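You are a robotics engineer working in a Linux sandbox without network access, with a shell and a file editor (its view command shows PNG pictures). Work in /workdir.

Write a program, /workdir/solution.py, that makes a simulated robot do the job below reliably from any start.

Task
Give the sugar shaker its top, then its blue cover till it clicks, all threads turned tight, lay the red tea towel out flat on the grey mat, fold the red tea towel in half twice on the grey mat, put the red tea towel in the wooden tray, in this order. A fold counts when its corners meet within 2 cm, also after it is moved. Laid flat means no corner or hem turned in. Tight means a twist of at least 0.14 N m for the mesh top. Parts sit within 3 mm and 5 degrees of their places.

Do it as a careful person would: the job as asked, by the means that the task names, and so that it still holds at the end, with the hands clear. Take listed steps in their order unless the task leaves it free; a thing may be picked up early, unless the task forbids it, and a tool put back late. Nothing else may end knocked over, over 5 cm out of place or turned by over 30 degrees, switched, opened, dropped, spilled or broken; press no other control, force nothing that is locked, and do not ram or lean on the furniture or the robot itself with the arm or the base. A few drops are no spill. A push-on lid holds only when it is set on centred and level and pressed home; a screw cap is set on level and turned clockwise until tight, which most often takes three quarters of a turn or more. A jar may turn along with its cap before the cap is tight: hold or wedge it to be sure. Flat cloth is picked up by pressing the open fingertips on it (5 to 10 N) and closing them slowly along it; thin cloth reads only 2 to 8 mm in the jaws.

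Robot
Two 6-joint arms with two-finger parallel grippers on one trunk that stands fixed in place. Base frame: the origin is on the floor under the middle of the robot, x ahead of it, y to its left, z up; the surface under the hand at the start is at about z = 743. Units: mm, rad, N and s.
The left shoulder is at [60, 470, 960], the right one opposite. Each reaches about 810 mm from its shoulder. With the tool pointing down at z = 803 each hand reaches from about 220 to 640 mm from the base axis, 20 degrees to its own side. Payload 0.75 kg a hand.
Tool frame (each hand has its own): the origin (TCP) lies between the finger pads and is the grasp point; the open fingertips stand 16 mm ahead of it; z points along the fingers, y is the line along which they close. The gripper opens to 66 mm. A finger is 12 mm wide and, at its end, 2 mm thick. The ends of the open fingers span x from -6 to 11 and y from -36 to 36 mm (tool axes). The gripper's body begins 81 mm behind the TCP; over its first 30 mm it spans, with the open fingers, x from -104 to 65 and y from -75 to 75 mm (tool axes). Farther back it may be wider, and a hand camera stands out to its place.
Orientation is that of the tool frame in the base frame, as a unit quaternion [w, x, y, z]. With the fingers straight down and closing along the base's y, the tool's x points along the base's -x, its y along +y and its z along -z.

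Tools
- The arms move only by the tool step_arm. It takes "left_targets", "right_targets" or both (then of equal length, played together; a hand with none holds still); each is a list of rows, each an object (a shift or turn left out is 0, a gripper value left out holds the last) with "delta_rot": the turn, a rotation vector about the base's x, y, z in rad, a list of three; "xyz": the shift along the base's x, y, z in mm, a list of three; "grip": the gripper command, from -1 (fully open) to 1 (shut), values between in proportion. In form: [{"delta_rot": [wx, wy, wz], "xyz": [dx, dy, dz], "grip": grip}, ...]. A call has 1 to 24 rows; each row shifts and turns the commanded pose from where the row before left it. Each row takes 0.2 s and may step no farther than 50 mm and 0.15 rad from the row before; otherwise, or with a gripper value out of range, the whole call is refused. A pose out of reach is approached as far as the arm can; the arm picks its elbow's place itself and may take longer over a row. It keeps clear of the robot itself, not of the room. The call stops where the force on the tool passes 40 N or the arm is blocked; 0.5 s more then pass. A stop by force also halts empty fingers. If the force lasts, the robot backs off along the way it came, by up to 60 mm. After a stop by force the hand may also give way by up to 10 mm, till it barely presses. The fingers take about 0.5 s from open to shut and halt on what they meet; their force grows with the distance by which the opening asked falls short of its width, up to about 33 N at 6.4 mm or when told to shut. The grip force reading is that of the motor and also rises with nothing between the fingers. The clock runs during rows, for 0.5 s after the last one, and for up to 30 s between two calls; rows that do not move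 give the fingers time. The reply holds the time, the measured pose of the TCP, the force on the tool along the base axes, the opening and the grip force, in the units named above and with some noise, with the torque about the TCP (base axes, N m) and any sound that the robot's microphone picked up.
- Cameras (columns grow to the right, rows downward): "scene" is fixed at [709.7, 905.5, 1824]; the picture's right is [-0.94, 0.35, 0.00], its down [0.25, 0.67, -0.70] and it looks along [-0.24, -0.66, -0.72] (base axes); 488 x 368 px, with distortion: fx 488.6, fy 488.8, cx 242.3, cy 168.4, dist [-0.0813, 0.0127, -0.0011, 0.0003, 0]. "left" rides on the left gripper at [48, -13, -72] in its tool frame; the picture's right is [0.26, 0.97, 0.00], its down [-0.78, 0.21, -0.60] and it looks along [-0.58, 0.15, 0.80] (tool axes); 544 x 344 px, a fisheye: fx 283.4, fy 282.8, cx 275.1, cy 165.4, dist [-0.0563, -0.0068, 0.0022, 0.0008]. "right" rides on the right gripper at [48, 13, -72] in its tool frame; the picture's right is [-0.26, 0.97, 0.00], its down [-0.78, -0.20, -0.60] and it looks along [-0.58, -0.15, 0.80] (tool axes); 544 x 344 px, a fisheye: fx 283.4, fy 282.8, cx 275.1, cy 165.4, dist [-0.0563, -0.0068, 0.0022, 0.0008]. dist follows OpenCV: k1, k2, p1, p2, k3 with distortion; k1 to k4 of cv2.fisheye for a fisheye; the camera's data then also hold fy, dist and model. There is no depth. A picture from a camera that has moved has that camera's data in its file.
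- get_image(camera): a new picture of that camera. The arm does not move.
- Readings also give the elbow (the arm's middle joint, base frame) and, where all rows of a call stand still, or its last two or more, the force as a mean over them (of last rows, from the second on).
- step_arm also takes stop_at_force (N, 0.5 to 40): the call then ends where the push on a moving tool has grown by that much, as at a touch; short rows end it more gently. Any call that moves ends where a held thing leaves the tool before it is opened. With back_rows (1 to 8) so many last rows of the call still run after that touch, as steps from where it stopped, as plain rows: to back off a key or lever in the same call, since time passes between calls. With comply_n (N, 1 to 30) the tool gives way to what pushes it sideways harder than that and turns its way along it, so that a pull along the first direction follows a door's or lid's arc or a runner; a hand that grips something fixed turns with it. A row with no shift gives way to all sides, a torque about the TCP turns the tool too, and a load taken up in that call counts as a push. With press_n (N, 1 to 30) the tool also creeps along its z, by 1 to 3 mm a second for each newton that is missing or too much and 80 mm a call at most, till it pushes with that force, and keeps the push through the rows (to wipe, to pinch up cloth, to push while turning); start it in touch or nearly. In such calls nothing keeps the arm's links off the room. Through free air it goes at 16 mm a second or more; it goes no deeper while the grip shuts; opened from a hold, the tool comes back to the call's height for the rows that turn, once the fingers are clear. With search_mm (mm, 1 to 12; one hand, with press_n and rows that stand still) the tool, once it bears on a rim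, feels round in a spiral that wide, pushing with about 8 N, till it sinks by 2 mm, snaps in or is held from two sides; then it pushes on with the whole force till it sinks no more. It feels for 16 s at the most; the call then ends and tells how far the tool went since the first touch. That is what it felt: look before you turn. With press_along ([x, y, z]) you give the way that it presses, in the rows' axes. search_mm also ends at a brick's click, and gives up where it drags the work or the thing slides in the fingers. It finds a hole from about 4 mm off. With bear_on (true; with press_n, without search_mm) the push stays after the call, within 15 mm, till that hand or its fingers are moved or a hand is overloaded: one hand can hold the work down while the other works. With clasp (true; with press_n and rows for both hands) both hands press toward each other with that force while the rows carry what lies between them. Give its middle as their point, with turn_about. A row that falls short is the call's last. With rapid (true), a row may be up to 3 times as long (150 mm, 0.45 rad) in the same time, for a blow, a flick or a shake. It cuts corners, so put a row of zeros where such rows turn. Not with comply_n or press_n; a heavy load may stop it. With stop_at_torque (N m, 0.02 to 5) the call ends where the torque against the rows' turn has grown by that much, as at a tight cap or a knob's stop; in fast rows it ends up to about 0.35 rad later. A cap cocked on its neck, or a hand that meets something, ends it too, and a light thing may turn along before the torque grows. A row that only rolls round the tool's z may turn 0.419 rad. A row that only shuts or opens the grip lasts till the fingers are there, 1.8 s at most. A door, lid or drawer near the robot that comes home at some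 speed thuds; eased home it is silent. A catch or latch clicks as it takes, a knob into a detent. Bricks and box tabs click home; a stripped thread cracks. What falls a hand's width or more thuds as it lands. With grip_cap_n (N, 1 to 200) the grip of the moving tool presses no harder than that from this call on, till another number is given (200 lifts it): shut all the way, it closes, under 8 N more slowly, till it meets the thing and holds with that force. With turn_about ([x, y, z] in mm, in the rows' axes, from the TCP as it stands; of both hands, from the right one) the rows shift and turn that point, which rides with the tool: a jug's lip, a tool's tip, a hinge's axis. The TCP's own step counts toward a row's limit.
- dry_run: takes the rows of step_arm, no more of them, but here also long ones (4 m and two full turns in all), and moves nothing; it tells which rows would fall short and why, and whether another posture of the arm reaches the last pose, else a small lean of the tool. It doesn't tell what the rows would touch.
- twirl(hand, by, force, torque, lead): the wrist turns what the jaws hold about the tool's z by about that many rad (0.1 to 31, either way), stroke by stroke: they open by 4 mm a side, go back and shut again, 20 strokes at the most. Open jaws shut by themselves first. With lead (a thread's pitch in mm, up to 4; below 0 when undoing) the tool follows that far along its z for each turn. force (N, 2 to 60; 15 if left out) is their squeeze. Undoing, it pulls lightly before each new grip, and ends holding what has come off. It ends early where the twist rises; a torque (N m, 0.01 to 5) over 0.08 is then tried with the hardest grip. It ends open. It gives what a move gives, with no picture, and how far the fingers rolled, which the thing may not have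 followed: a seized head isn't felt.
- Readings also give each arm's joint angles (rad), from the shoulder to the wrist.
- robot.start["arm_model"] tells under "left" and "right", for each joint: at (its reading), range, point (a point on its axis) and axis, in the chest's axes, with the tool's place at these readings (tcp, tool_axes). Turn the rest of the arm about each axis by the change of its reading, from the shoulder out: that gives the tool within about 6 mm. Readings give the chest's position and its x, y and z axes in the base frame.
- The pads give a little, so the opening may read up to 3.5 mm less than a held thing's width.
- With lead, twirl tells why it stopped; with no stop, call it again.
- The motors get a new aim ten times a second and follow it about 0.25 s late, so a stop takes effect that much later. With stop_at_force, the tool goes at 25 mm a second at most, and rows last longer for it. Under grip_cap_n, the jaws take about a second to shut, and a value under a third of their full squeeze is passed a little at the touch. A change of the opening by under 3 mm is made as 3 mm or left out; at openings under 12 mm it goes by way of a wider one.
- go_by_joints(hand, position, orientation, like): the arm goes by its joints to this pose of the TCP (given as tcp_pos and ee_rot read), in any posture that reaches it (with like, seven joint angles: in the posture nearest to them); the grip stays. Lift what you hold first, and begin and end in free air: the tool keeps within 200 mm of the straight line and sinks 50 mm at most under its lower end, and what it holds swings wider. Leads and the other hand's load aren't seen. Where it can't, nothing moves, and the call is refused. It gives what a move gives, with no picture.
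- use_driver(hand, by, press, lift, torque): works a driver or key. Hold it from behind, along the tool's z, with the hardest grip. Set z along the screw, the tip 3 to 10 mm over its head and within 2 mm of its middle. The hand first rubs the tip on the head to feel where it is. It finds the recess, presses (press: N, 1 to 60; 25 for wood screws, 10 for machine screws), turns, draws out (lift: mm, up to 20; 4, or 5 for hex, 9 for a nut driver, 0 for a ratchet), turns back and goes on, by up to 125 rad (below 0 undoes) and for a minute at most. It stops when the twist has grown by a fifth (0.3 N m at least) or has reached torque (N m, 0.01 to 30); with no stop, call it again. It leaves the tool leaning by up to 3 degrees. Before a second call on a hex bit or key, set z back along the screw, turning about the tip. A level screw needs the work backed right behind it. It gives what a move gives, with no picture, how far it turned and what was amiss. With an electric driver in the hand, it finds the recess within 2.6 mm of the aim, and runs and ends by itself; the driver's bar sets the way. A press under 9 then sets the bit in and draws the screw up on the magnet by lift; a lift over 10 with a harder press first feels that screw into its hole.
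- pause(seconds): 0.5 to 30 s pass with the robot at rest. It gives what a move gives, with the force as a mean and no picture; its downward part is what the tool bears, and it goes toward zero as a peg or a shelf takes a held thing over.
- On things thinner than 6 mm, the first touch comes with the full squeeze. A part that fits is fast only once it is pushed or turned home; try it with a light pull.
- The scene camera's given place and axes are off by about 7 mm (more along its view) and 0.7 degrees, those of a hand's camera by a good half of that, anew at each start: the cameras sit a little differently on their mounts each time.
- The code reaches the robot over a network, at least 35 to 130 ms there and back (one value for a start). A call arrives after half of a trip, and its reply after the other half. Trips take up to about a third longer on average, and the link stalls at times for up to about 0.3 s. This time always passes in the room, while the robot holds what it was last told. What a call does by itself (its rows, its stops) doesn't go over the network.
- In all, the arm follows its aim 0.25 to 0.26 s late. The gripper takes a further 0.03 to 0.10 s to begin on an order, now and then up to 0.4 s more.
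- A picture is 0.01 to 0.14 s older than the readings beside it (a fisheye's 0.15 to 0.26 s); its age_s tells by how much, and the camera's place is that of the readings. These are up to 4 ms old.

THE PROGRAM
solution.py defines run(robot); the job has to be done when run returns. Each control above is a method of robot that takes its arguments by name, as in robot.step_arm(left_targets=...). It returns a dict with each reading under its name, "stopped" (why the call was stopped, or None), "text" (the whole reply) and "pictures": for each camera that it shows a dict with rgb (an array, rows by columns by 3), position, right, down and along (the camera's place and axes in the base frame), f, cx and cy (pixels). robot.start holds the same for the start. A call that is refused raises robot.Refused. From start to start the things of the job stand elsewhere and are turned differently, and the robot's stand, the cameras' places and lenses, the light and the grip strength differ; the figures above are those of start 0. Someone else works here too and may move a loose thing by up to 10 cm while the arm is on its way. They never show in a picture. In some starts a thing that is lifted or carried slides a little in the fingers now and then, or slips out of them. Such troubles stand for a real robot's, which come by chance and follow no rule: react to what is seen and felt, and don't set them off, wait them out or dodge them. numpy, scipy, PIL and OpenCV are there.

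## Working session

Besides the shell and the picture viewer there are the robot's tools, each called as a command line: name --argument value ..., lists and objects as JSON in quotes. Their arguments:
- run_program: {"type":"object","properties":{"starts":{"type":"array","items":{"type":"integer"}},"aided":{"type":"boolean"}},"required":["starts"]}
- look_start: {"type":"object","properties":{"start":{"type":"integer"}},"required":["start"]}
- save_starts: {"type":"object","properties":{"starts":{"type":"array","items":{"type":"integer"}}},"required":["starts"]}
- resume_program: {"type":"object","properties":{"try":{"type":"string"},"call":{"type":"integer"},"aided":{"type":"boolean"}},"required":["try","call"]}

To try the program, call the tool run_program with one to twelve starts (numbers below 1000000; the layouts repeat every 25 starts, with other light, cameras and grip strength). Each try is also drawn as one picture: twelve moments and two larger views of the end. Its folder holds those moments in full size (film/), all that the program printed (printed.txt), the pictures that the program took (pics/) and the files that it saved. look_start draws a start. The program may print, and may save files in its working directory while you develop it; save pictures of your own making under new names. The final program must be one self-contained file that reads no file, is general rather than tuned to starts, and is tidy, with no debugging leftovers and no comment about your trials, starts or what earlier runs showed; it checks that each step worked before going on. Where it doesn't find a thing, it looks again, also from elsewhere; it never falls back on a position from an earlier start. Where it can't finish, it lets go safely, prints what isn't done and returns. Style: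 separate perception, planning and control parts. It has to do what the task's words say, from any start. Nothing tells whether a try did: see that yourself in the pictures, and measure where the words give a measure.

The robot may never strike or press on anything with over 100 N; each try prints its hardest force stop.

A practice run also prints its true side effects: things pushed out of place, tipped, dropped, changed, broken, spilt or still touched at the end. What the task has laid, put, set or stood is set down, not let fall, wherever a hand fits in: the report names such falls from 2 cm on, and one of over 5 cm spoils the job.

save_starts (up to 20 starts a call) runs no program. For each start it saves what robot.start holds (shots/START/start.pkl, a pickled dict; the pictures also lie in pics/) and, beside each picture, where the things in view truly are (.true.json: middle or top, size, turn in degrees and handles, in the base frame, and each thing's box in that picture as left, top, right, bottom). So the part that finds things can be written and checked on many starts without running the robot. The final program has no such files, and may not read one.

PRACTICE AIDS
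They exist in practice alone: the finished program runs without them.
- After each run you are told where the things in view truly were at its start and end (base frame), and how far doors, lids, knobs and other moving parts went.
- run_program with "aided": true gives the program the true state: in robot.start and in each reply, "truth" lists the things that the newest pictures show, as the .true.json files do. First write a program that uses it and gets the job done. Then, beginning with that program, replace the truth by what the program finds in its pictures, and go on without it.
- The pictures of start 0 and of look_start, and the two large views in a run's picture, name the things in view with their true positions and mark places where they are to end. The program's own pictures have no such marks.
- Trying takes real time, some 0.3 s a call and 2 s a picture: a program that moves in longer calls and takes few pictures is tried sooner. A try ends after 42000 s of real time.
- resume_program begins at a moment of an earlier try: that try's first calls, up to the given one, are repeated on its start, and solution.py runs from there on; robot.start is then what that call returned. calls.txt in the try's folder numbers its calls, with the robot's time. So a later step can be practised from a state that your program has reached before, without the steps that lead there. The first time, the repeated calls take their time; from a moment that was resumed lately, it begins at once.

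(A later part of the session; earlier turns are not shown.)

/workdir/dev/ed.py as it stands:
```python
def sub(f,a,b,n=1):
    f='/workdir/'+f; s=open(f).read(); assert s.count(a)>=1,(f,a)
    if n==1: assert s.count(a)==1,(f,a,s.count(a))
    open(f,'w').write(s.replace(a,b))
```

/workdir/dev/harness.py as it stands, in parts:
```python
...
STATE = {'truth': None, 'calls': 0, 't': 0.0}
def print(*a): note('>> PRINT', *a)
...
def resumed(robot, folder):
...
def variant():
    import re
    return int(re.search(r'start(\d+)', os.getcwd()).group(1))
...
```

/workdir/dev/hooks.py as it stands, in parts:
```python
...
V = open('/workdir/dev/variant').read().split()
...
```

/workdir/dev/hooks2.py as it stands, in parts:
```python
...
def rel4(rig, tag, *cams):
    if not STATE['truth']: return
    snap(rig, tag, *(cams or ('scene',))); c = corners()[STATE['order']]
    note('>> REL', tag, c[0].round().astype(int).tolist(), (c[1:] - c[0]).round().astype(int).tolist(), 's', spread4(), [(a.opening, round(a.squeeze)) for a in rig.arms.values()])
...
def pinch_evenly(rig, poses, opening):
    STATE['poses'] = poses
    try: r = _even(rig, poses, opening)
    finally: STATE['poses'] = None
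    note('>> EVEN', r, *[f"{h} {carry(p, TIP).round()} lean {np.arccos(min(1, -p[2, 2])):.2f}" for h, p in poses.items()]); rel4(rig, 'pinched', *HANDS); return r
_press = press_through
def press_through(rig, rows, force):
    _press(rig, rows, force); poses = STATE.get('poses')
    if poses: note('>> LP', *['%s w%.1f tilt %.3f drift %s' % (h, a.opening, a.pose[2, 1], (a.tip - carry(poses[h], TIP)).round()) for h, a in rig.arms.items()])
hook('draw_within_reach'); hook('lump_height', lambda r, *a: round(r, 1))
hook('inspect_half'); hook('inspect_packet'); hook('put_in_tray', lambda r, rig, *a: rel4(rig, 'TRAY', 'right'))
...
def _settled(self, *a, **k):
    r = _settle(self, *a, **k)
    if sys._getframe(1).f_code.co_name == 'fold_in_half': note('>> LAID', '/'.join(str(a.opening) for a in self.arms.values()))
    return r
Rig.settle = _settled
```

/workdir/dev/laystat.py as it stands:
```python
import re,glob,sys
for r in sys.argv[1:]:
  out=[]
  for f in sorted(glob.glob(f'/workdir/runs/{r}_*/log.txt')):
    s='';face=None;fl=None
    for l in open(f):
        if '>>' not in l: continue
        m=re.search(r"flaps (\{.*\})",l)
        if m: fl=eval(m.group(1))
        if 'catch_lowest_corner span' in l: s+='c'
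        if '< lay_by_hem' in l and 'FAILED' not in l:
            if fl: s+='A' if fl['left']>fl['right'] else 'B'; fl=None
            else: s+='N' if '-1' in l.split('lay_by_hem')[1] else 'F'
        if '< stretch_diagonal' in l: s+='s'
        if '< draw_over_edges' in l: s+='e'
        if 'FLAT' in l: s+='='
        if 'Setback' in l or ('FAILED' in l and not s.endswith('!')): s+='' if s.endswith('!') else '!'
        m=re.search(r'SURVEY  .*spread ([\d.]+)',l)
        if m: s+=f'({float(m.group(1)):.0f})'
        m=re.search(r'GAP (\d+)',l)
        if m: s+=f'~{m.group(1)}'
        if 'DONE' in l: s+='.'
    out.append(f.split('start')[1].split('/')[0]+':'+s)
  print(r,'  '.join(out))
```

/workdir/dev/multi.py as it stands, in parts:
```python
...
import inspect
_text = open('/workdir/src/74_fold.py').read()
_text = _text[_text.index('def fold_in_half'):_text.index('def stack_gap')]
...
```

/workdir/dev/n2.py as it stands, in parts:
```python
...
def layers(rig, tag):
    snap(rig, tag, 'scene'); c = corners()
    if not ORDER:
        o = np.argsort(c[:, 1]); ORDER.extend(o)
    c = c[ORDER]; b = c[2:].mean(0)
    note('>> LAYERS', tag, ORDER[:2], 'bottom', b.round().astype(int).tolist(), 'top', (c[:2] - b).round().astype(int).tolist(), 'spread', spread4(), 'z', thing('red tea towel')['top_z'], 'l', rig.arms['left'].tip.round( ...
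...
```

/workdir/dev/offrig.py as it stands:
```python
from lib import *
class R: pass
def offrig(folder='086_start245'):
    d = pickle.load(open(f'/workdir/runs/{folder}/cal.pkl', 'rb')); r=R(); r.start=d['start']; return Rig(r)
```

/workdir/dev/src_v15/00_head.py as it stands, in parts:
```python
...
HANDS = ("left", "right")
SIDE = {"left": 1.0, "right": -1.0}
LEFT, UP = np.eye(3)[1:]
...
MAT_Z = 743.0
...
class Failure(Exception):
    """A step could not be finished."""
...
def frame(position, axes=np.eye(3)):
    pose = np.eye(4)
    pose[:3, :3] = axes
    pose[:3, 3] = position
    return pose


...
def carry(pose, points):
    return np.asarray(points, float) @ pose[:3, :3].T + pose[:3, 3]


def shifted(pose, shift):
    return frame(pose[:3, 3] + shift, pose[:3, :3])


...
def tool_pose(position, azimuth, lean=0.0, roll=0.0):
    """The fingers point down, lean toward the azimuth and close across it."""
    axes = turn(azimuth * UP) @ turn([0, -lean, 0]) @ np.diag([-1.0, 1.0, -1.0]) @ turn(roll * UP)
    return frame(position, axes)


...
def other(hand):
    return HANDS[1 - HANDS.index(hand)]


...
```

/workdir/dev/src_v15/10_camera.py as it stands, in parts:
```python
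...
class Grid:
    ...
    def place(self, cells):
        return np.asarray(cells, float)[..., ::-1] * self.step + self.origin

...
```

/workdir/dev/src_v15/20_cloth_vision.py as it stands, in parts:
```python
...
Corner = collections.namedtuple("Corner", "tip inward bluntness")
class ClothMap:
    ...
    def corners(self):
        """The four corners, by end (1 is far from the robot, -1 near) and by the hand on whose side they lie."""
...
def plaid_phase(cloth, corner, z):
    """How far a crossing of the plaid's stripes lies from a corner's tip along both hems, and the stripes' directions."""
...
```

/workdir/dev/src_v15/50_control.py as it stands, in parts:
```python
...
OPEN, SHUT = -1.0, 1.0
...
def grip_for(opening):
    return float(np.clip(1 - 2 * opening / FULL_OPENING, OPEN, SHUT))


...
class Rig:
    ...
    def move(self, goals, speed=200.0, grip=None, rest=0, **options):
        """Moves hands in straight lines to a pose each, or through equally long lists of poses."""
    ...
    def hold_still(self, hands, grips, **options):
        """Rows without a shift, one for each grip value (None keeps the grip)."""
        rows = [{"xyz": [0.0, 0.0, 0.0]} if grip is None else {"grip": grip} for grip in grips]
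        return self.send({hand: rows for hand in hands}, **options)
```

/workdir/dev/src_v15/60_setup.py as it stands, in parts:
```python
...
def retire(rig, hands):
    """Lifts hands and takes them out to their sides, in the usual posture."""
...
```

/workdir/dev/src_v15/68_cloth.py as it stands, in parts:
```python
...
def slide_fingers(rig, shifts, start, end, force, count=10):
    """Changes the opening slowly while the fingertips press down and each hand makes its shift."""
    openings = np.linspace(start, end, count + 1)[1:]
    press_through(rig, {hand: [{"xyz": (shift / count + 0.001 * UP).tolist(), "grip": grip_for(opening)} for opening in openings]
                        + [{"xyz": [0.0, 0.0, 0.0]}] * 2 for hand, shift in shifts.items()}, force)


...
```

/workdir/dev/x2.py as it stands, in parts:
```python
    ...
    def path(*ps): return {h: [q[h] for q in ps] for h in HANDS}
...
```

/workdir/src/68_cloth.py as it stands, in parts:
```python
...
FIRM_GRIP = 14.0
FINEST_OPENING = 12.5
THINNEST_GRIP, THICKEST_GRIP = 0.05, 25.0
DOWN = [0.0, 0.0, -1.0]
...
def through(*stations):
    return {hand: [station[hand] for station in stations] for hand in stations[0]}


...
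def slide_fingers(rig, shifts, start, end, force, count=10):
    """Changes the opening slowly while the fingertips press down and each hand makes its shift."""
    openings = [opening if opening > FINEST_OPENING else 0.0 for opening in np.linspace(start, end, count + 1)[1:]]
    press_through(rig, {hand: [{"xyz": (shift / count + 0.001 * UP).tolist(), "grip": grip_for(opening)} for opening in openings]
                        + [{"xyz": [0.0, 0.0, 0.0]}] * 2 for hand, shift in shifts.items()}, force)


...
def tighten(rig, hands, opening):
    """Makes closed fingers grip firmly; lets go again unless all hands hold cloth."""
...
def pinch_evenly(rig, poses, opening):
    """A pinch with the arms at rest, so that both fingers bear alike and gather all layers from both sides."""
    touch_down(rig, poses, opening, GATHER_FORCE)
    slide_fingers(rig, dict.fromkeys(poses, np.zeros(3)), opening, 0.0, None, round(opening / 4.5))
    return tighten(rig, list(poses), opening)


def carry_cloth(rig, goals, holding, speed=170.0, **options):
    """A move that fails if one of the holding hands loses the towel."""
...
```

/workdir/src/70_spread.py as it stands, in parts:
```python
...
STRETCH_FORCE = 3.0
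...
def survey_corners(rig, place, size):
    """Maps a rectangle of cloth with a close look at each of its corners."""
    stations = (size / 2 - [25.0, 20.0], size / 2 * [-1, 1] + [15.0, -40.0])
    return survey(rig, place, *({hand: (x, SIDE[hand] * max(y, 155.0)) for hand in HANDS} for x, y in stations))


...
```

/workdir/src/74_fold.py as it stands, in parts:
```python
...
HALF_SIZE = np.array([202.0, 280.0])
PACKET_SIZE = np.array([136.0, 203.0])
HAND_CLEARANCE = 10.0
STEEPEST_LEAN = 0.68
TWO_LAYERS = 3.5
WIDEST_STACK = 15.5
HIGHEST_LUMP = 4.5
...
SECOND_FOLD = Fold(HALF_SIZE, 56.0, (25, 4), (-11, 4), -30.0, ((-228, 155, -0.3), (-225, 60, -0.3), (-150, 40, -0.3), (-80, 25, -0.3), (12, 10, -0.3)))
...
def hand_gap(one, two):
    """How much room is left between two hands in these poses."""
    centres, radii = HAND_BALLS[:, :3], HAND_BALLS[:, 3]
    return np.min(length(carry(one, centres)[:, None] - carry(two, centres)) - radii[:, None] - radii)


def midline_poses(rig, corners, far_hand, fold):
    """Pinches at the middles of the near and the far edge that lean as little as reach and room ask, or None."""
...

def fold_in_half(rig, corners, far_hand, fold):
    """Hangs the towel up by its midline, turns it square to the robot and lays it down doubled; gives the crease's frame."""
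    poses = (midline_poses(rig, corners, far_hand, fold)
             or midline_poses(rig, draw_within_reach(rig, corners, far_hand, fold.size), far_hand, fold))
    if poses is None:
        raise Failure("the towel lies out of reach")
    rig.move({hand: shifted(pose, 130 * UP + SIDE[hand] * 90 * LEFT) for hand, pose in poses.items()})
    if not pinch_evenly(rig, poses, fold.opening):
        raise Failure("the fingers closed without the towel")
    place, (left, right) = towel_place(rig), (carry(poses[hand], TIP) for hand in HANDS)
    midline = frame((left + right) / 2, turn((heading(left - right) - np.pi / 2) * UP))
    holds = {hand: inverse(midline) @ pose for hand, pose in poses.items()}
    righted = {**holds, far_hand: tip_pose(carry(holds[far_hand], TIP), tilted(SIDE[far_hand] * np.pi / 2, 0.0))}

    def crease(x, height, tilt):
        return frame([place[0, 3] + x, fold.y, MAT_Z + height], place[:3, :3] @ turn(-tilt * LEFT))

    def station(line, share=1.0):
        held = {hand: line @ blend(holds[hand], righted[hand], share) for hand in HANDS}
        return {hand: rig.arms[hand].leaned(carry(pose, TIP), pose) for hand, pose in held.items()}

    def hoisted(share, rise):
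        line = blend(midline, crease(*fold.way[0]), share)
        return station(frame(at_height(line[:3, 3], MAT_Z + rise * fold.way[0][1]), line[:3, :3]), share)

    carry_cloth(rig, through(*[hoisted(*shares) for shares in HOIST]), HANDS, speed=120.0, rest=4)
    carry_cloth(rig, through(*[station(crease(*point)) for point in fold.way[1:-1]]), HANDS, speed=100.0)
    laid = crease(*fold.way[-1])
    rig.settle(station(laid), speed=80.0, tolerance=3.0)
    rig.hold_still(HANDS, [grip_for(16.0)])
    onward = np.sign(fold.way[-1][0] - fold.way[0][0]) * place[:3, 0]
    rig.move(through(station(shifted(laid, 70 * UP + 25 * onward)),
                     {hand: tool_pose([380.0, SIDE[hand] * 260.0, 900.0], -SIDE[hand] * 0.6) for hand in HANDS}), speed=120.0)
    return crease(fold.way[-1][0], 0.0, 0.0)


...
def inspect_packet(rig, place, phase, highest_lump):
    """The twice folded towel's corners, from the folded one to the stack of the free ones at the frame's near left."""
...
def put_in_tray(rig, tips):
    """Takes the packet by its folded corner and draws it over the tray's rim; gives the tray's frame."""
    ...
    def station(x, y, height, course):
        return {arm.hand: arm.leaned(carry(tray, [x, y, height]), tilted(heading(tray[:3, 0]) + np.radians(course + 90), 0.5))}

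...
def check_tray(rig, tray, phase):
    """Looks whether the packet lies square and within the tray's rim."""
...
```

```bash
cd /workdir && sed -n 1,140p dev/src_v15/74_fold.py
```

```text
# ======================================================================================
# Planning: folding the towel and putting it away
# ======================================================================================

PACKET_SIZE = np.array([136.0, 203.0])
HEM_INSET = 13.0
CREASE_DEPTH = 22.0
SWING_LEAN = 0.5
WIDEST_STACK = 15.5
HIGHEST_LUMP = 4.5
FAINTEST_CREASE = 0.26

# The first fold, as legs of places ahead of the towel's middle, heights, and tilts of the left and the right hand; the hems
# come down at a flat angle, so that they trail.
DRAPE = (((10, 165, 0, 0), (135, 155, 0.45, 0.3)),
         ((122, 129, 0.4, 0.25), (60, 110, 0.15, 0), (5, 82, 0, 0), (-35, 50, 0.2, 0), (-80, 18, 0.4, 0)))
DRAPE_END = (-100, 8, 0.4, 0)

# The second fold, as legs of angles round the crease's middle (degrees), heights, and reaches beyond its half length.
SWING = (((-90, 60, -3), (-88, 135, -3), (-60, 140, -3), (-25, 130, -3)),
         ((10, 105, -3), (45, 72, 2), (65, 55, 6), (77, 45, 9), (88.5, 32, 12)))
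SWING_END = (88.6, 10, 14)

# The way of the packet's folded corner in the tray's frame, as legs of places and courses (degrees); the packet trails
# behind it and so turns along the tray.
SLED = (((-65, 150, 70, -98), (-68, -30, 70, -92)),
        ((-52, -97, 70, -80), (0, -113, 62, -62), (37, -93, 48, -46), (56, -68, 25, -38)))
SLED_END = (66, -56, 8, -34)


def tilted(azimuth, tilt, lean=0.0):
    """A tool's axes that close across the azimuth, lean toward it and are tilted to its left."""
    return turn(tilt * level_direction(azimuth)) @ tool_pose(np.zeros(3), azimuth, lean)[:3, :3]


def gripping(arm, tip, azimuth, tilt=0.0, least_lean=0.0):
    """The tilted pose with the fingertips at a point that leans no more than the reach asks."""
    for lean in np.arange(least_lean, 1.2, 0.05):
        pose = tip_pose(tip, tilted(azimuth, tilt, lean))
        if arm.reaches(pose) and arm.reaches(shifted(pose, 20 * UP)):
            return pose
    raise Failure("the towel lies out of reach")


def release_crease(rig, hand, outward):
    arm = rig.arms[hand]
    rig.hold_still([hand], [grip_for(arm.opening + 12)])
    rig.move({hand: arm.leaned(arm.tip + 70 * UP + 25 * outward, arm.pose)}, speed=80.0)


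def fold_lengthwise(rig, corners):
    """Lifts the flat towel by the middles of its short hems and lays it down doubled; the hands keep hold."""
    place, poses = towel_place(rig), {}
    leans = {"left": 0.0, "right": SWING_LEAN}
    for hand, arm in rig.arms.items():
        far, near = corners[1, hand].tip, corners[-1, hand].tip
        azimuth = heading(far - near) - np.pi / 2
        middle = at_height((far + near) / 2, MAT_Z + 2) + SIDE[hand] * HEM_INSET * level_direction(azimuth)
        poses[hand] = gripping(arm, middle, azimuth, 0.0, leans[hand])
    rig.move({"right": [shifted(tool_pose(poses["right"][:3, 3], azimuth), 120 * UP) for azimuth in (0.0, -np.pi / 2)]})
    if not pinch(rig, poses, 46.0):
        raise Failure("the fingers closed without the towel")
    span = length(rig.arms["left"].tip - rig.arms["right"].tip)
    shift = np.clip(rig.calibration.mat[1] - 50, -135.0, -20.0) - place[1, 3]

    def station(x, height, *tilts):
        return {hand: gripping(rig.arms[hand], carry(place, [x, shift + SIDE[hand] * span / 2, height]),
                               heading(-place[:3, 1]), tilt, leans[hand]) for hand, tilt in zip(HANDS, tilts)}

    hanging_up, laying = ([station(*point) for point in leg] for leg in DRAPE)
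    carry_cloth(rig, through(lifted(rig, HANDS, 58.0), *hanging_up), HANDS, speed=120.0, rest=3)
    carry_cloth(rig, through(*laying), HANDS, speed=100.0)
    rig.settle(station(*DRAPE_END), speed=80.0, tolerance=3.0)


def pin_end(rig, pivot, radius):
    """Holds the strip's left end down by its hem, near its free corners; gives the strip's half length at them."""
    arm, (across, along) = rig.arms["left"], pivot[:3, :2].T
    expected = carry(pivot, [PACKET_SIZE[0] + 10, radius + HEM_INSET, 0.0])
    cameras = look_down(rig, {arm.hand: expected - 30 * across}, 190.0)
    corner = ClothMap(cameras).corner(expected, -across - along)
    miss = (corner.tip - expected[:2]) @ pivot[:2, :2]
    if not -4.5 < miss[0] < 6 or abs(miss[1]) > 20 or crease_across(cameras[0], corner) > FAINTEST_CREASE:
        raise Failure("the first fold did not come out square")
    pose = gripping(arm, at_height(corner.tip, MAT_Z + 6) - 28 * across - 12 * along, heading(-along) - 0.4, 0.0, 0.7)
    rig.move({arm.hand: shifted(pose, 50 * UP)}, grip=SHUT)
    rig.settle({arm.hand: shifted(pose, 12 * UP)}, tolerance=2.0, speed=100.0)
    rig.move({arm.hand: pose}, speed=50.0)
    rig.hold_still([arm.hand], [None] * 3, press_n=4.0, press_along=DOWN, bear_on=True)
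    return radius + miss[1] - 2


def fold_across(rig):
    """Swings the right end of the crease round the crease's middle onto its left end; gives the packet's frame."""
    arm = rig.arms["right"]
    start, goal = (at_height(rig.arms[hand].tip, MAT_Z) for hand in ("right", "left"))
    pivot = frame((start + goal) / 2, turn((heading(goal - start) - np.pi / 2) * UP))
    pivot = shifted(pivot, -CREASE_DEPTH * pivot[:3, 0])
    radius = length(goal - start) / 2
    release_crease(rig, "left", -pivot[:3, 0])
    radii = [radius, pin_end(rig, pivot, radius)]

    def station(angle, height, beyond):
        azimuth = heading(pivot[:3, 0]) + np.radians(angle)
        side, reach = np.clip(-(angle + 40) / 45, -1, 1), np.interp(angle, (0, 75), radii) + beyond
        tip = (pivot[:3, 3] + np.sqrt(reach ** 2 - height ** 2) * level_direction(azimuth)
               + side * CREASE_DEPTH * level_direction(azimuth + np.pi / 2) + height * UP)
        return {arm.hand: gripping(arm, tip, azimuth, -0.4 * np.clip(angle / 60, 0, 1), SWING_LEAN)}

    for leg in SWING:
        carry_cloth(rig, through(*[station(*point) for point in leg]), [arm.hand], speed=110.0)
    pin = rig.arms["left"].pose
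    rig.move({"left": [shifted(pin, up * UP + left * LEFT) for up, left in ((5, 0), (15, 15), (50, 70))]}, speed=100.0)
    rig.settle(station(*SWING_END), tolerance=2.0, speed=50.0)
    release_crease(rig, arm.hand, -pivot[:3, 0])
    retire(rig, ["left"])
    return pivot @ frame([*PACKET_SIZE / 2, 0.0])


def inspect_packet(rig, place, phase, highest_lump=HIGHEST_LUMP):
    """The twice folded towel's corners, from the folded one to the stack of the free ones at the frame's far left."""
    whole = survey(rig, place, {"right": (0, 60)}, {"right": (0, -60)})
    corners = sorted(whole.corners().values(), key=lambda corner: corner.tip @ place[:2, :2] @ PACKET_SIZE)
    tips, stack = np.array([corner.tip for corner in corners]), corners[-1]
    if np.any(np.abs(np.sort(length(tips[:3] - stack.tip)) - [*PACKET_SIZE, length(PACKET_SIZE)]) > [30, 30, 55]):
        raise Failure("the folded towel does not lie square")
    z = place[2, 3] + 7
    cloth = ClothMap(look_down(rig, {nearest_hand(rig, stack.tip): stack.tip + 28 * stack.inward}, 170.0, 0.0, 0.1), z)
    free = stacked_tips(cloth, cloth.corner(stack.tip, stack.inward), z + 2, phase)
    if length(free[:, None] - free).max() > WIDEST_STACK:
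        raise Failure("the folded towel's corners do not meet")
    if lump_height(whole.cameras + cloth.cameras, tips, place[2, 3]) > highest_lump:
        raise Failure("the folded towel bulges as over a corner that is turned in")
    retire(rig, ["left"])
    return tips


def find_tray(rig, hint=None):
```

```bash
cd /workdir && cat > dev/gstat.py <<'EOF'
import sys,glob,re
for d in sorted(glob.glob(f'/workdir/runs/{sys.argv[1]}_*')):
    t0=0; out=[]
    for l in open(d+'/log.txt'):
        m=re.match(r'\[(\d+) (\d+)s\]',l)
        if not m: continue
        t=int(m[2])
        if 'step_arm' in l and re.search(sys.argv[2],l):
            g=re.findall(r' w(\S+) g(\S+)',l)
            if all(0.5<float(w)<10 for w,_ in g): out.append(f"{t-t0}s "+' '.join(f'{w}:{float(f):.0f}' for w,f in g))
        t0=t
    print(d[-3:],' | '.join(out))
EOF
python3 dev/gstat.py 114 "press_n': 7.0"; echo; python3 dev/gstat.py 108 "press_n': 7.0" | head -6; echo; grep -n "^ *36[6-9]\|^ *370" runs/114_start281/calls.txt | cut -c1-1200
```

```text
275 5s 4.0:28 | 5s 2.7:28 | 3s 2.9:4 | 10s 5.3:4 | 4s 2.7:12 | 4s 2.9:6
276 7s 2.8:8 | 3s 2.8:6 | 9s 3.7:7 | 3s 3.1:4
277 9s 6.3:8 | 9s 3.1:8 | 2s 2.8:7 | 9s 2.4:5 | 3s 2.8:6
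278 5s 3.5:33 | 3s 2.8:12 | 8s 2.3:8 | 3s 3.0:3 | 4s 2.0:33
279 8s 7.3:12 | 3s 2.9:4 | 4s 2.4:33 | 3s 3.1:6
280 5s 5.0:24 | 3s 2.6:10 | 3s 3.0:2 | 3s 3.6:4 | 10s 3.3:2 | 3s 8.9:22 | 2s 2.6:18
281 8s 4.9:9 | 3s 3.0:4 | 4s 2.7:33 | 3s 4.2:3
282 4s 4.7:21 | 3s 6.6:19 | 9s 2.7:4 | 3s 2.7:5 | 3s 2.7:6 | 2s 3.1:3 | 3s 2.7:6 2.7:4
283 4s 3.2:28 | 3s 2.9:6 | 8s 2.6:4 | 3s 2.9:5 | 4s 3.2:27
284 4s 4.2:33 | 3s 2.9:9 | 8s 4.2:12 | 3s 2.9:5 | 8s 2.9:5
285 3s 4.2:20 | 3s 2.6:20 | 9s 6.4:4 | 4s 4.5:6 | 3s 3.2:4 | 8s 3.9:6 | 3s 3.1:3
286 9s 5.0:5 | 3s 2.5:33 | 8s 3.6:5 | 3s 2.5:33

264 5s 4.2:22 | 3s 3.0:5 | 3s 3.3:22 | 3s 7.5:13 | 8s 3.3:4 | 9s 3.3:6 | 3s 3.0:4
265 5s 3.4:34 | 3s 2.5:21 | 6s 2.2:33 | 3s 2.5:18 | 3s 2.8:15 | 2s 2.5:25 | 8s 2.2:13
266 4s 3.0:26 | 3s 2.7:9 | 3s 2.7:8 | 3s 2.7:13 | 3s 2.7:7 2.7:10 | 8s 2.7:4
267 4s 5.1:23 | 3s 2.6:15 | 5s 2.9:33 | 3s 2.6:33
268 4s 5.6:20 | 3s 2.8:13 | 3s 3.6:33 | 3s 2.5:20 | 8s 2.2:12
269 9s 3.5:6 | 3s 2.6:17 | 8s 0.6:2 | 3s 3.5:33 | 3s 2.6:11

366:366 612.4 s step_arm
367:367 613.4 s step_arm
368:368 614.6 s step_arm
369:369 623.8 s step_arm
370:370 625.1 s step_arm
```

```bash
cd /workdir && cat dev/st.sh; ls runs | cut -d_ -f1 | uniq -c | awk '$1>5 {printf "%s:%s ", $2, $1}'; echo; for r in 099 100; do echo RUN $r; cat runs/${r}_*/log.txt | grep -h "Setback\|DONE\|FLAT" | sed 's/.*>> //' | sort | uniq -c | sort -rn; done;  for d in runs/100_*; do echo -n "${d: -3}: "; grep -h "GAP\|lump_height\|Setback\|DONE" $d/log.txt | sed 's/.*>> //; s/< stacked_tips GAP /g/; s/ true /\//; s/< lump_height /l/; s/PRINT Setback:.* \(\w*\) \(\w*\)$/X\2 |/; s/< check_tray//' | tr '\n' ' '; echo; done
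```

```text
#!/bin/bash
cd /workdir/dev
python3 laystat.py $1; python3 foldstat.py $1; timeout 500 python3 tuckstat.py $1 2>&1 | cut -c1-700; grep -h PRINT ../runs/$1*/log.txt | sed 's/.*PRINT//' | sort | uniq -c
005:6 007:6 008:8 009:8 034:8 035:8 036:8 037:8 039:12 040:12 041:12 057:12 060:12 061:10 062:12 063:12 064:12 065:12 066:12 069:12 070:12 076:12 084:12 085:12 086:12 100:12 108:12 114:12 
RUN 099
RUN 100
     11 < smooth_towel FLAT
      1 PRINT Setback: the towel slipped out of the fingers
      1 PRINT Setback: the towel did not open
      1 PRINT Setback: the towel did not come to lie flat
      1 PRINT Setback: the folded towel does not lie square
      1 < check_tray DONE
251: g10/53.3 g18/22.0 g17/119.4 g52/178.2 
252: g5/13.1 g6/24.0 g4/22.6 g23/21.8 
253: Xopen | g13/12.2 g21/19.3 g2/146.2 
254: g5/8.6 g4/20.4 g3/26.6 g21/22.5 
255: g10/8.6 g6/130.1 g8/139.3 g17/167.8 
256: 
257: g15/13.7 g4/21.4 g17/17.0 g19/26.3 
258: g22/25.9 g6/24.6 g2/25.5 g22/23.6 
259: g13/13.4 g20/20.6 g6/106.6 g18/167.8 
260: g23/20.7 g11/131.8 g8/146.7 g7/83.8  DONE 
262: g15/71.6 g38/39.8 g45/34.9 g34/36.1 
288: g8/31.5 Xsquare | Xflat | Xfingers | 
```

```bash
cd /workdir && for r in 084 085 086; do echo RUN $r; cat runs/${r}_*/log.txt | grep -h "Setback\|DONE\|FLAT" | sed 's/.*>> //' | sort | uniq -c | sort -rn; done;  for d in runs/08[56]_*; do echo -n "${d: -3}: "; grep -h "GAP\|lump_height\|Setback\|DONE" $d/log.txt | sed 's/.*>> //; s/< stacked_tips GAP /g/; s/ true /\//; s/< lump_height /l/; s/PRINT Setback:.* \(\w*\) \(\w*\)$/X\2 |/; s/< check_tray//' | tr '\n' ' '; echo; done
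```

```text
RUN 084
     14 < smooth_towel FLAT
      5 < check_tray DONE
      3 PRINT Setback: the towel did not open
      3 PRINT Setback: the folded towel's corners do not meet
      3 PRINT Setback: the folded towel bulges as over a corner that is turned in
      2 PRINT Setback: a place is out of the left arm's reach
      1 PRINT Setback: the towel slipped out of the fingers
      1 PRINT Setback: the folded towel does not lie within the tray
RUN 085
     17 < smooth_towel FLAT
      9 < check_tray DONE
      4 PRINT Setback: the folded towel's corners do not meet
      3 PRINT Setback: the folded towel bulges as over a corner that is turned in
      2 PRINT Setback: the towel did not open
      1 PRINT Setback: the towel slipped out of the fingers
RUN 086
     30 PRINT Setback: the mesh top is not where it was
     20 < smooth_towel FLAT
      8 PRINT Setback: the folded towel's corners do not meet
      8 < check_tray DONE
      5 PRINT Setback: the towel did not open
      5 PRINT Setback: the mesh top did not screw tight
      4 PRINT Setback: the folded towel bulges as over a corner that is turned in
      3 PRINT Setback: the blue cover slipped out of the fingers
      2 PRINT Setback: the towel slipped out of the fingers
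      2 PRINT Setback: the shaker can is not where it was
      2 PRINT Setback: the mesh top slipped out of the fingers
      1 PRINT Setback: the mesh top slid in the fingers
      1 PRINT Setback: the hanging towel's lowest corner was missed
      1 PRINT Setback: the fingers did not get round the shaker can
225: g11/9.9 g8/9.7  DONE 
226: g5/13.7 Xin | g10/7.3 g4/5.7  DONE 
227: g20/17.9 Xmeet | g10/10.6 g3/9.7  DONE 
228: g8/15.3 Xin | Xopen | g4/9.3 
229: Xopen | g13/11.4 g4/10.4  DONE 
230: g19/15.3 Xmeet | g10/13.2 g8/11.2  DONE 
231: g15/13.0 g12/14.1  DONE 
232: g7/67.0 Xin | 
233: Xfingers | g19/14.4 Xmeet | g15/17.0 g17/14.7 Xmeet | 
234: g4/12.4 g10/13.0  DONE 
235: g10/6.8 g2/6.3  DONE 
263: g12/24.6 g8/22.0  DONE 
236: Xopen | g22/22.8 Xmeet | g15/15.3 g16/15.7 Xmeet | g18/55.4 Xmeet | g18/23.8 Xmeet | 
237: Xfingers | Xwas | Xwas | Xwas | Xwas | Xwas | Xwas | Xwas | Xwas | Xwas | Xwas | Xwas | Xwas | Xwas | Xwas | Xwas | Xwas | Xwas | Xwas | Xwas | Xwas | Xwas | Xwas | Xwas | Xwas | Xwas | Xwas | Xwas | Xwas | Xwas | Xwas | 
239: Xcan | Xfingers | g10/10.2 g6/12.2  DONE 
240: Xfingers | g5/14.5 g10/9.4  DONE 
241: Xwas | Xfingers | Xtight | Xtight | Xtight | Xtight | Xfingers | 
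242: g10/16.2 g10/17.3  DONE 
243: Xfingers | g6/30.3 Xin | g19/36.9 Xmeet | g23/20.9 Xmeet | g3/11.1 g15/20.0  DONE 
244: Xfingers | Xfingers | g14/10.4 g7/10.1  DONE 
245: g17/36.2 Xmeet | Xopen | Xmissed | g4/30.4 Xin | Xopen | 
246: Xtight | g12/10.0 g11/10.0  DONE 
247: Xwas | g12/9.8 g11/8.5  DONE 
250: g4/28.5 Xin | Xopen | g16/33.1 Xmeet | g8/14.9 Xin | Xopen | g5/9.9 g14/15.3  DONE 
```

```bash
cd /workdir/dev && cat foldstat.py | head -30; for r in 084 085 086; do python3 foldstat.py $r | cut -c1-250; done
```

```text
import re,glob,sys,numpy as np
rows=[]
for r in sys.argv[1:]:
  for f in sorted(glob.glob(f'/workdir/runs/{r}_*/log.txt')):
    cur=None;last=None
    for l in open(f):
        if '>>' not in l: continue
        m=re.search(r'TRUE (\[\[.*?\]\])',l); c=np.array(eval(m.group(1))) if m else None
        if 'SURVEY miss' in l: last=c
        if 'FLAT' in l:
            m0=last.mean(0); order=[int(np.argmax((last-m0)[:,:2]@d)) for d in ([-1,-1],[1,-1],[1,1],[-1,1])]
            cur=[order,f.split('/')[3][:3]+'_'+f.split('start')[1].split('/')[0]]; rows.append(cur)
        elif cur is not None:
            o=cur[0]
            if 'STRIP' in l: cur.append('R'+str((c[o[0]]-c[o[1]])[:2].tolist()).replace(' ','')+' L'+str((c[o[3]]-c[o[2]])[:2].tolist()).replace(' ',''))
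            elif 'SURVEY  ' in l: cur.append('| '+' '.join(str((c[k]-c[o[3]])[:2].tolist()).replace(' ','') for k in o[:3])+' s'+l.split('spread ')[1].strip())
            elif 'GAP' in l: cur.append('g'+re.search(r'GAP (\d+)',l).group(1))
            elif 'Setback' in l: cur.append('X '+l.split('Setback: ')[1].strip()[-14:]); cur=None
            elif 'DONE' in l: cur.append('DONE')
for r in sorted(rows,key=lambda r:(r[0],r[1])): print(''.join(map(str,r[0])),*r[1:])
0123 084_214 R[-7,-2] L[-2,-2] | [8,-6] [10,-9] [0,3] s15.7 g20 X rs do not meet
0123 084_216 R[-8,-5] L[-1,-6] | [4,9] [5,5] [1,6] s10.6 g4 X t is turned in
0123 084_217 R[-3,1] L[-2,0] | [3,3] [1,4] [3,0] s6.2 g6 | [-5,1] [-7,2] [0,0] s8.3 g4 DONE
0123 084_219 R[-4,1] L[-4,1] | [3,-3] [4,-16] [3,-1] s16.6 g14 X t is turned in
0123 084_220 R[-3,4] L[-2,4] | [2,-2] [-1,-2] [1,-3] s7.5 g6 | [5,-5] [0,-5] [3,-1] s11.4 g6 DONE
0123 084_221 R[-3,-2] L[-2,0] | [7,1] [3,2] [2,0] s8.7 g5 | [5,-3] [-2,-2] [0,0] s7.7 g8 DONE
0123 084_223 R[-3,-1] L[-4,-2] | [10,4] [8,3] [4,1] s11.9 g3 | [2,3] [0,4] [-1,0] s6.2 g2 DONE
0123 084_224 R[-3,-3] L[-1,3] | [5,0] [2,-2] [1,-3] s13.9 g8 | [0,-1] [1,-2] [1,-2] s12.0 g4 X ithin the tray
1032 084_215 R[-1,2] L[-3,1] | [5,-13] [-1,1] [3,-2] s15.5 g15 X t is turned in
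1032 084_218 R[-2,-1] L[-1,-1] | [5,-1] [-3,8] [2,2] s13.0 g17 X rs do not meet
1032 084_222 R[-2,-3] L[4,15] | [3,-6] [-1,6] [0,-2] s12.8 g15 | [4,-1] [-6,-4] [2,-1] s10.9 g9 DONE
2301 084_219 R[-4,-1] L[-1,1]
3210 084_215 R[-6,0] L[-3,-1] | [5,-4] [0,4] [2,2] s9.6 g10
3210 084_218 R[-2,2] L[-1,4] | [3,7] [-15,17] [2,-5] s27.8 g23 X rs do not meet
0123 085_225 R[-4,-2] L[-6,-1] | [8,-3] [2,-5] [5,1] s9.9 g11 | [7,-3] [0,-7] [0,1] s9.7 g8 DONE
0123 085_226 R[-4,-3] L[-1,-4] | [-3,4] [-6,-7] [1,4] s13.7 g5 X t is turned in
0123 085_228 R[-3,0] L[-2,-1] | [1,-1] [-1,-15] [2,0] s15.3 g8 X t is turned in
0123 085_228 R[-3,-1] L[-4,0] | [6,1] [3,-3] [3,0] s9.3 g4
0123 085_229 R[-4,2] L[-3,3] | [7,-4] [6,-6] [2,-3] s11.4 g13 | [3,0] [1,1] [3,-1] s10.4 g4 DONE
0123 085_232 R[-5,-3] L[0,0] | [-7,-47] [-11,-64] [-1,2] s67.0 g7 X t is turned in
0123 085_234 R[-2,-4] L[-2,-4] | [10,0] [8,-6] [1,4] s12.4 g4 | [9,-3] [2,-2] [-3,0] s13.0 g10 DONE
1032 085_227 R[-3,0] L[-2,-1] | [6,2] [-8,13] [4,1] s17.9 g20 X rs do not meet
1032 085_230 R[-10,3] L[-2,1] | [8,-5] [-1,7] [2,-1] s15.3 g19 X rs do not meet
1032 085_231 R[-4,4] L[-3,-1] | [1,-4] [-6,6] [4,1] s13.0 g15 | [9,-8] [-2,-13] [0,0] s14.1 g12 DONE
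1032 085_233 R[-3,1] L[-3,1] | [5,-3] [-4,8] [3,0] s14.4 g19 X rs do not meet
1032 085_235 R[-3,1] L[-2,2] | [4,3] [-1,5] [2,-1] s6.8 g10 | [-4,0] [-5,-3] [1,-1] s6.3 g2 DONE
1032 085_263 R[-2,-1] L[12,17] | [4,0] [-3,5] [-13,-16] s24.6 g12 | [5,-7] [3,-11] [15,-16] s22.0 g8 DONE
3210 085_226 R[-6,-4] L[-2,-3] | [6,1] [4,4] [2,3] s7.3 g10 | [1,4] [0,3] [-2,2] s5.7 g4 DONE
3210 085_227 R[-5,-1] L[-1,-2] | [5,6] [2,10] [1,3] s10.6 g10 | [-7,3] [-9,2] [-3,1] s9.7 g3 DONE
3210 085_230 R[-5,1] L[-1,2] | [6,5] [0,11] [1,-2] s13.2 g10 | [-4,2] [-10,-1] [1,0] s11.2 g8 DONE
3210 085_233 R[-6,-1] L[-1,0] | [0,7] [-8,15] [1,1] s17.0 g15 | [-6,-5] [-12,-8] [-1,1] s14.7 g17 X rs do not meet
0123 086_239 R[-4,4] L[-4,2] | [5,-4] [5,-8] [3,-1] s10.2 g10 | [5,-5] [2,-2] [1,0] s12.2 g6 DONE
0123 086_240 R[-1,0] L[-4,3] | [7,3] [-5,7] [3,-3] s14.5 g5 | [-3,-2] [-6,-5] [2,0] s9.4 g10 DONE
0123 086_242 R[-2,-5] L[1,-3] | [-2,8] [-7,8] [-2,2] s16.2 g10 | [-3,-8] [-6,-11] [-1,-3] s17.3 g10 DONE
0123 086_243 R[-1,2] L[-3,0] | [6,-2] [0,-30] [3,0] s30.3 g6 X t is turned in
0123 086_243 R[-2,2] L[-3,1] | [5,-5] [3,-36] [3,-2] s36.9 g19 X rs do not meet
0123 086_245 R[-8,-3] L[-3,-1] | [6,-7] [5,-35] [2,1] s36.2 g17 X rs do not meet
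0123 086_245 R[-3,-1] L[-20,-20] | [19,23] [14,2] [21,18] s30.4 g4 X t is turned in
0123 086_250 R[-4,1] L[0,0] | [0,1] [-5,-27] [1,-1] s28.5 g4 X t is turned in
0123 086_250 R[-2,2] L[-3,2] | [6,-6] [-5,-32] [3,-2] s33.1 g16 X rs do not meet
1032 086_236 R[-3,-1] L[-4,0] | [0,5] [-14,16] [4,1] s22.8 g22 X rs do not meet
1032 086_236 R[-5,-3] L[-3,-3] | [2,-13] [0,8] [3,2] s23.8 g18 X rs do not meet
1032 086_243 R[-1,-3] L[-2,-2] | [-4,-2] [-14,13] [3,3] s20.9 g23 X rs do not meet
1032 086_244 R[-2,-2] L[-3,-3] | [8,-1] [0,5] [3,3] s10.4 g14 | [7,-2] [2,-7] [-1,1] s10.1 g7 DONE
1032 086_246 R[-6,2] L[-3,-1] | [2,1] [-4,7] [4,1] s10.0 g12 | [0,-4] [-6,-6] [0,2] s10.0 g11 DONE
1032 086_247 R[-4,-3] L[-2,0] | [2,2] [-4,7] [2,2] s9.8 g12 | [0,-3] [-5,-5] [-1,0] s8.5 g11 DONE
2301 086_250 R[-6,-2] L[-5,-1] | [7,-3] [8,-12] [3,2] s14.9 g8 X t is turned in
2301 086_250 R[-2,0] L[-4,2] | [2,6] [-3,4] [3,-3] s9.9 g5 | [7,-11] [-6,-14] [2,-1] s15.3 g14 DONE
3210 086_236 R[-4,0] L[-1,1] | [4,3] [-6,13] [2,-1] s15.3 g15 | [-5,-2] [-12,-9] [0,1] s15.7 g16 X rs do not meet
3210 086_236 R[-2,-1] L[0,0] | [-1,-20] [-29,-46] [0,1] s55.4 g18 X rs do not meet
3210 086_243 R[-4,-2] L[3,0] | [-1,1] [-7,7] [1,3] s11.1 g3 | [5,-18] [-1,-20] [0,-4] s20.0 g15 DONE
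```

```bash
cd /workdir && cat > solution.py <<'EOF'
def g(o): return max(-1,min(1,1-2*o/66))
def run(robot):
    t=[0]
    def call(seq, dz=0.0, **k):
        r=robot.step_arm(left_targets=[({'xyz':[0,0,dz*(-1)**i]} | ({} if o is None else {'grip':g(o)})) for i,o in enumerate(seq)], **k)
        s=f"{r['time_s']-t[0]:.1f}s w{r['left_grip_width']} g{r['left_grasp_force']}"; t[0]=r['time_s']; return s
    N=None
    for seq,dz in (([0,N,N],0),([13,0,N,N],0),([14,0,0,0,N,N],0),([14,9.3,4.7,0,N,N],0),([8,0,N,N],0),([20,0,N,N],0),([14,0,N,N],.001),([14,9.3,4.7,0,N,N],.001),([14,0,N,N],1),([14,9.3,4.7,0,N,N],1),([14,0,0,0,N,N],1)):
        call([30,N]); print(seq,dz,call(seq,dz),'|',call([N]),'|',call([0,N]))
EOF
```

```text
(no output)
```

run_program --starts '[254]' --aided true

```text
start 254: the program ran to its end; ended at 51 s after 44 calls; force stops 0; side effects: none; picture: runs/115_start254/film.png
truly, at the start (base frame, mm): shaker can middle [657.0, -384.0, 781.0], turned -100.0 degrees; mesh top middle [618.0, -460.0, 750.0], turned -96.0 degrees; blue cover middle [580.0, 264.0, 746.0], turned -94.0 degrees; red tea towel middle [428.0, 341.0, 762.0], its own corners [[390.0, 315.0, 742.0], [424.0, 227.0, 741.0], [496.0, 242.0, 770.0], [512.0, 443.0, 741.0]], 26% lying open; grey mat top [443.0, -60.0, 743.0], turned -90.0 degrees; linen tray top [414.0, -473.0, 745.0], turned -92.0 degrees; wooden tray middle [414.0, -473.0, 752.0], turned -92.0 degrees
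truly, at the end (base frame, mm): shaker can middle [657.0, -384.0, 781.0], turned -100.0 degrees; mesh top middle [618.0, -460.0, 750.0], turned -96.0 degrees; blue cover middle [580.0, 264.0, 746.0], turned -94.0 degrees; red tea towel middle [428.0, 341.0, 762.0], its own corners [[390.0, 315.0, 742.0], [424.0, 227.0, 741.0], [496.0, 242.0, 770.0], [512.0, 443.0, 741.0]], 26% lying open; grey mat top [443.0, -60.0, 743.0], turned -90.0 degrees; linen tray top [414.0, -473.0, 745.0], turned -92.0 degrees; wooden tray middle [414.0, -473.0, 752.0], turned -92.0 degrees
[0, None, None] 0 1.3s w0.0 g24.2 | 0.8s w0.0 g24.2 | 0.9s w0.0 g24.0
[13, 0, None, None] 0 1.7s w0.0 g24.5 | 0.8s w0.0 g24.5 | 0.9s w0.0 g24.6
[14, 0, 0, 0, None, None] 0 2.1s w0.0 g23.8 | 0.8s w0.0 g24.8 | 0.9s w0.0 g23.9
[14, 9.3, 4.7, 0, None, None] 0 1.9s w0.0 g24.4 | 0.8s w0.0 g25.0 | 0.9s w0.0 g24.0
[8, 0, None, None] 0 1.6s w0.0 g24.5 | 0.7s w0.0 g24.2 | 1.0s w0.0 g24.2
[20, 0, None, None] 0 1.6s w0.0 g23.7 | 0.7s w0.0 g23.8 | 1.0s w0.0 g24.0
[14, 0, None, None] 0.001 1.6s w0.0 g23.6 | 0.7s w0.0 g24.1 | 1.0s w0.0 g24.0
[14, 9.3, 4.7, 0, None, None] 0.001 2.0s w0.0 g24.2 | 0.8s w0.0 g24.3 | 0.9s w0.0 g24.3
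[14, 0, None, None] 1 1.7s w0.0 g24.6 | 0.8s w0.0 g24.2 | 0.9s w0.0 g24.1
[14, 9.3, 4.7, 0, None, None] 1 1.9s w0.0 g23.8 | 0.8s w0.0 g23.7 | 0.9s w0.0 g24.1
[14, 0, 0, 0, None, None] 1 1.9s w0.0 g24.2 | 0.8s w0.0 g24.2 | 1.0s w0.0 g24.2
```

```bash
cd /workdir && python3 - <<'EOF'
import sys; sys.path.insert(0,'dev')
from ed import sub
f='src/68_cloth.py'
sub(f,'''    openings = [opening if opening > FINEST_OPENING else 0.0 for opening in np.linspace(start, end, count + 1)[1:]]
''','''    openings = np.linspace(start, end, count + 1)[1:]
''')
sub(f,'FINEST_OPENING = 12.5\n','RIDGE_WIDTH = 13.0\n')
sub(f,'''    slide_fingers(rig, dict.fromkeys(poses, np.zeros(3)), opening, 0.0, None, round(opening / 4.5))
    return tighten(rig, list(poses), opening)
''','''    slide_fingers(rig, dict.fromkeys(poses, np.zeros(3)), opening, RIDGE_WIDTH, None, 9)
    rig.hold_still(list(poses), [SHUT, None])
    return tighten(rig, list(poses), opening)
''')
f='src/74_fold.py'
sub(f,'''    if not pinch_evenly(rig, poses, fold.opening):
        raise Failure("the fingers closed without the towel")
''','''    if fold.size is HALF_SIZE:
        pinch_both_layers(rig, poses, far_hand, fold.opening)
    elif not pinch_evenly(rig, poses, fold.opening):
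        raise Failure("the fingers closed without the towel")
''')
sub(f,'def fold_in_half(','''def pinch_both_layers(rig, poses, far_hand, opening):
    """The far hand raises a ridge from the crease toward the open edge, where the other hand then takes both layers."""
    arm = rig.arms[other(far_hand)]
    if pinch_evenly(rig, {far_hand: poses[far_hand]}, opening):
        carry_cloth(rig, {far_hand: shifted(poses[far_hand], RIDGE_LIFT * UP)}, [far_hand], speed=60.0)
        for _ in range(3):
            if pinch_evenly(rig, {arm.hand: poses[arm.hand]}, opening):
                if arm.opening > TWO_LAYERS:
                    return
                slide_fingers(rig, {arm.hand: np.zeros(3)}, RIDGE_WIDTH, opening, STRETCH_FORCE)
    raise Failure("the fingers did not get both layers of the towel")


def fold_in_half(''')
sub(f,'TWO_LAYERS = 3.5\n','TWO_LAYERS = 3.0\nRIDGE_LIFT = 25.0\n')
sub(f,'''    rig.hold_still(HANDS, [grip_for(16.0)])
    onward = np.sign(fold.way[-1][0] - fold.way[0][0]) * place[:3, 0]
    rig.move(through(station(shifted(laid, 70 * UP + 25 * onward)),
                     {hand: tool_pose([380.0, SIDE[hand] * 260.0, 900.0], -SIDE[hand] * 0.6) for hand in HANDS}), speed=120.0)
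''','''    press_through(rig, dict.fromkeys(HANDS, [{"grip": grip_for(opening)} for opening in (16.0, 28.0, 40.0)]), None)
    rig.move(station(shifted(laid, 70 * UP)), speed=80.0, rest=2)
    rig.move({hand: tool_pose([380.0, SIDE[hand] * 260.0, 900.0], -SIDE[hand] * 0.6) for hand in HANDS}, grip=OPEN)
''')
sub('dev/hooks2.py',"for h, a in rig.arms.items()])\nhook('draw_w","for h, a in rig.arms.items() if h in poses])\nhook('draw_w")
sub('dev/hooks2.py',"for a in self.arms.values()))\n","for a in self.arms.values())); rel4(self, 'HELD')\n")
sub('dev/hooks2.py',"rel4(rig, 'pinched', *HANDS)","rel4(rig, 'pinched', 'left')")
EOF
sed -n 195,262p src/50_control.py
cat > dev/v71.py <<'EOF'
from offrig import *
rig = offrig()
def rect(place,size): return {(e,h): Corner(carry(place,[e*size[0]/2,SIDE[h]*size[1]/2,0])[:2],None,0) for e in (1,-1) for h in HANDS}
for c in ((403,-55),(415,-45),(395,-65),(450,-57)):
    p=midline_poses(rig,rect(frame([*c,0]),HALF_SIZE),'right',SECOND_FOLD)
    print(c,[[round(hand_gap(shifted(p['right'],a*UP),shifted(p['left'],b*UP))) for b in (0,15,50)]+[round(min(hand_gap(shifted(p['right'],a*UP),shifted(p['left'],(50+80*s)*UP+90*s*LEFT)) for s in (0.25,0.5,0.75,1)))] for a in (0,25,50)])
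EOF
dev/build.sh hooks hooks2 n19; cd dev; python3 v71.py
```

```text
        rows = {hand: [] for hand in steps}
        for hand, part in steps.items():
            for step, pieces in zip(part, np.maximum(np.ceil(sizes), 1).astype(int)):
                rows[hand] += [{"xyz": (step[:3] / pieces).tolist(), "delta_rot": (step[3:] / pieces).tolist()}] * pieces
            rows[hand] += [{"xyz": [0.0, 0.0, 0.0]}] * rest
            if grip is not None:
                rows[hand] = [dict(row, grip=grip) for row in rows[hand]]
        reply = self.send(rows, **options)
        for hand in routes:
            if not reply["stopped"] and "press_n" not in options:
                self.arms[hand].review()
        self.steady = rest >= 2 and not reply["stopped"]
        return reply

    def settle(self, goals, tolerance=1.5, speed=200.0, grip=None):
        """Moves hands to poses and corrects what is left of the way; gives the largest miss in mm."""
        for attempt in range(4):
            self.move(goals, speed=speed if attempt == 0 else 50.0, grip=grip, rest=2)
            gaps = {hand: pose_gap(self.arms[hand].pose, goal[-1] if isinstance(goal, list) else goal)
                    for hand, goal in goals.items()}
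            misses = {hand: max(gap[0], 100 * gap[1]) for hand, gap in gaps.items()}
            goals = {hand: goal[-1] if isinstance(goal, list) else goal
                     for hand, goal in goals.items() if misses[hand] > tolerance}
            if not goals:
                break
        return max(misses.values())

    def roll(self, hand, angle, step=0.4, **options):
        """Turns a tool about its own axis; positive is clockwise as the hand sees it."""
        count = max(1, int(np.ceil(abs(angle) / step)))
        row = {"delta_rot": (self.arms[hand].reading[:3, 2] * angle / count).tolist()}
        return self.send({hand: [row] * count}, **options)

    def untangle(self, hand, pose):
        """Takes an arm in free air to a pose by its joints, which restores the usual posture."""
        arm = self.arms[hand]
        x, y, z, w = Rotation.from_matrix(pose[:3, :3]).as_quat()
        like = np.insert(arm.joints_for(pose)[0], 2, 0.0)
        self.note(self.call("go_by_joints", hand=hand, position=pose[:3, 3].tolist(), orientation=[w, x, y, z],
                            like=like.tolist()))
        self.steady = False
        arm.rebase(np.zeros(3))

    def hold_still(self, hands, grips, **options):
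        """Rows without a shift, one for each grip value (None keeps the grip)."""
        rows = [{"xyz": [0.0, 0.0, 0.0]} if grip is None else {"grip": grip} for grip in grips]
        return self.send({hand: rows for hand in hands}, **options)
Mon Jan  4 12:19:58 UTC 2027
(403, -55) [[15, 23, 32, 39], [7, 11, 28, 33], [4, 5, 15, 28]]
(415, -45) [[10, 13, 17, 25], [0, 5, 13, 18], [-5, -3, 10, 15]]
(395, -65) [[15, 22, 41, 48], [8, 12, 27, 41], [7, 7, 15, 27]]
(450, -57) [[12, 11, 16, 25], [8, 14, 12, 17], [2, 5, 12, 14]]
```

```bash
cd /workdir && sed -i 's/^HAND_CLEARANCE = 10.0/HAND_CLEARANCE = 15.0/' src/74_fold.py && for s in 276 280 281 284; do grep -h -m1 "REL FOLD1" runs/114_start$s/log.txt | cut -c1-100; done
cat > dev/n19.py <<'EOF'
LIMIT = 1e9
WIDEST_STACK = 40; HIGHEST_LUMP = 20; RIDGE_LIFT = float(V[0])
def half_order():
    c = corners(); left = sorted(np.argsort(-c[:, 1])[:2], key=lambda i: -c[i, 2]); right = sorted(np.argsort(c[:, 1])[:2], key=lambda i: c[i, 2])
    STATE['order'] = left + right
def experiment(robot):
    rig = resumed(robot, '114_start%d' % variant())
    cloth = survey_corners(rig, frame([405, -55, MAT_Z]), HALF_SIZE); c = cloth.corners(); half_order()
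    phase = plaid_phase(cloth, c[-1, 'right'], MAT_Z + 4)[0]
    crease = fold_in_half(rig, c, "right", SECOND_FOLD)
    retire(rig, ["left"])
    tips = inspect_packet(rig, crease @ frame([-55.0, 0.0, 0.0]), phase, 20)
    check_tray(rig, put_in_tray(rig, tips), phase)
EOF
echo 25 > dev/variant; dev/build.sh hooks hooks2 n19
```

```text
[177 293s] >> REL FOLD1 [302, 78, 747] [[0, 1, -3], [7, -286, -4], [5, -281, -1]] s 287.0 [(16.4, 0)
[140 226s] >> REL FOLD1 [296, 85, 749] [[0, 9, -5], [3, -279, -5], [5, -280, -4]] s 289.0 [(16.2, 0)
[174 294s] >> REL FOLD1 [298, 86, 745] [[8, 6, -1], [12, -282, -1], [6, -282, 1]] s 288.0 [(16.3, 0)
[155 248s] >> REL FOLD1 [306, 86, 746] [[-2, 3, -2], [0, -286, -2], [1, -285, 0]] s 289.0 [(16.4, 0)
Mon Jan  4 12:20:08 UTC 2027
```

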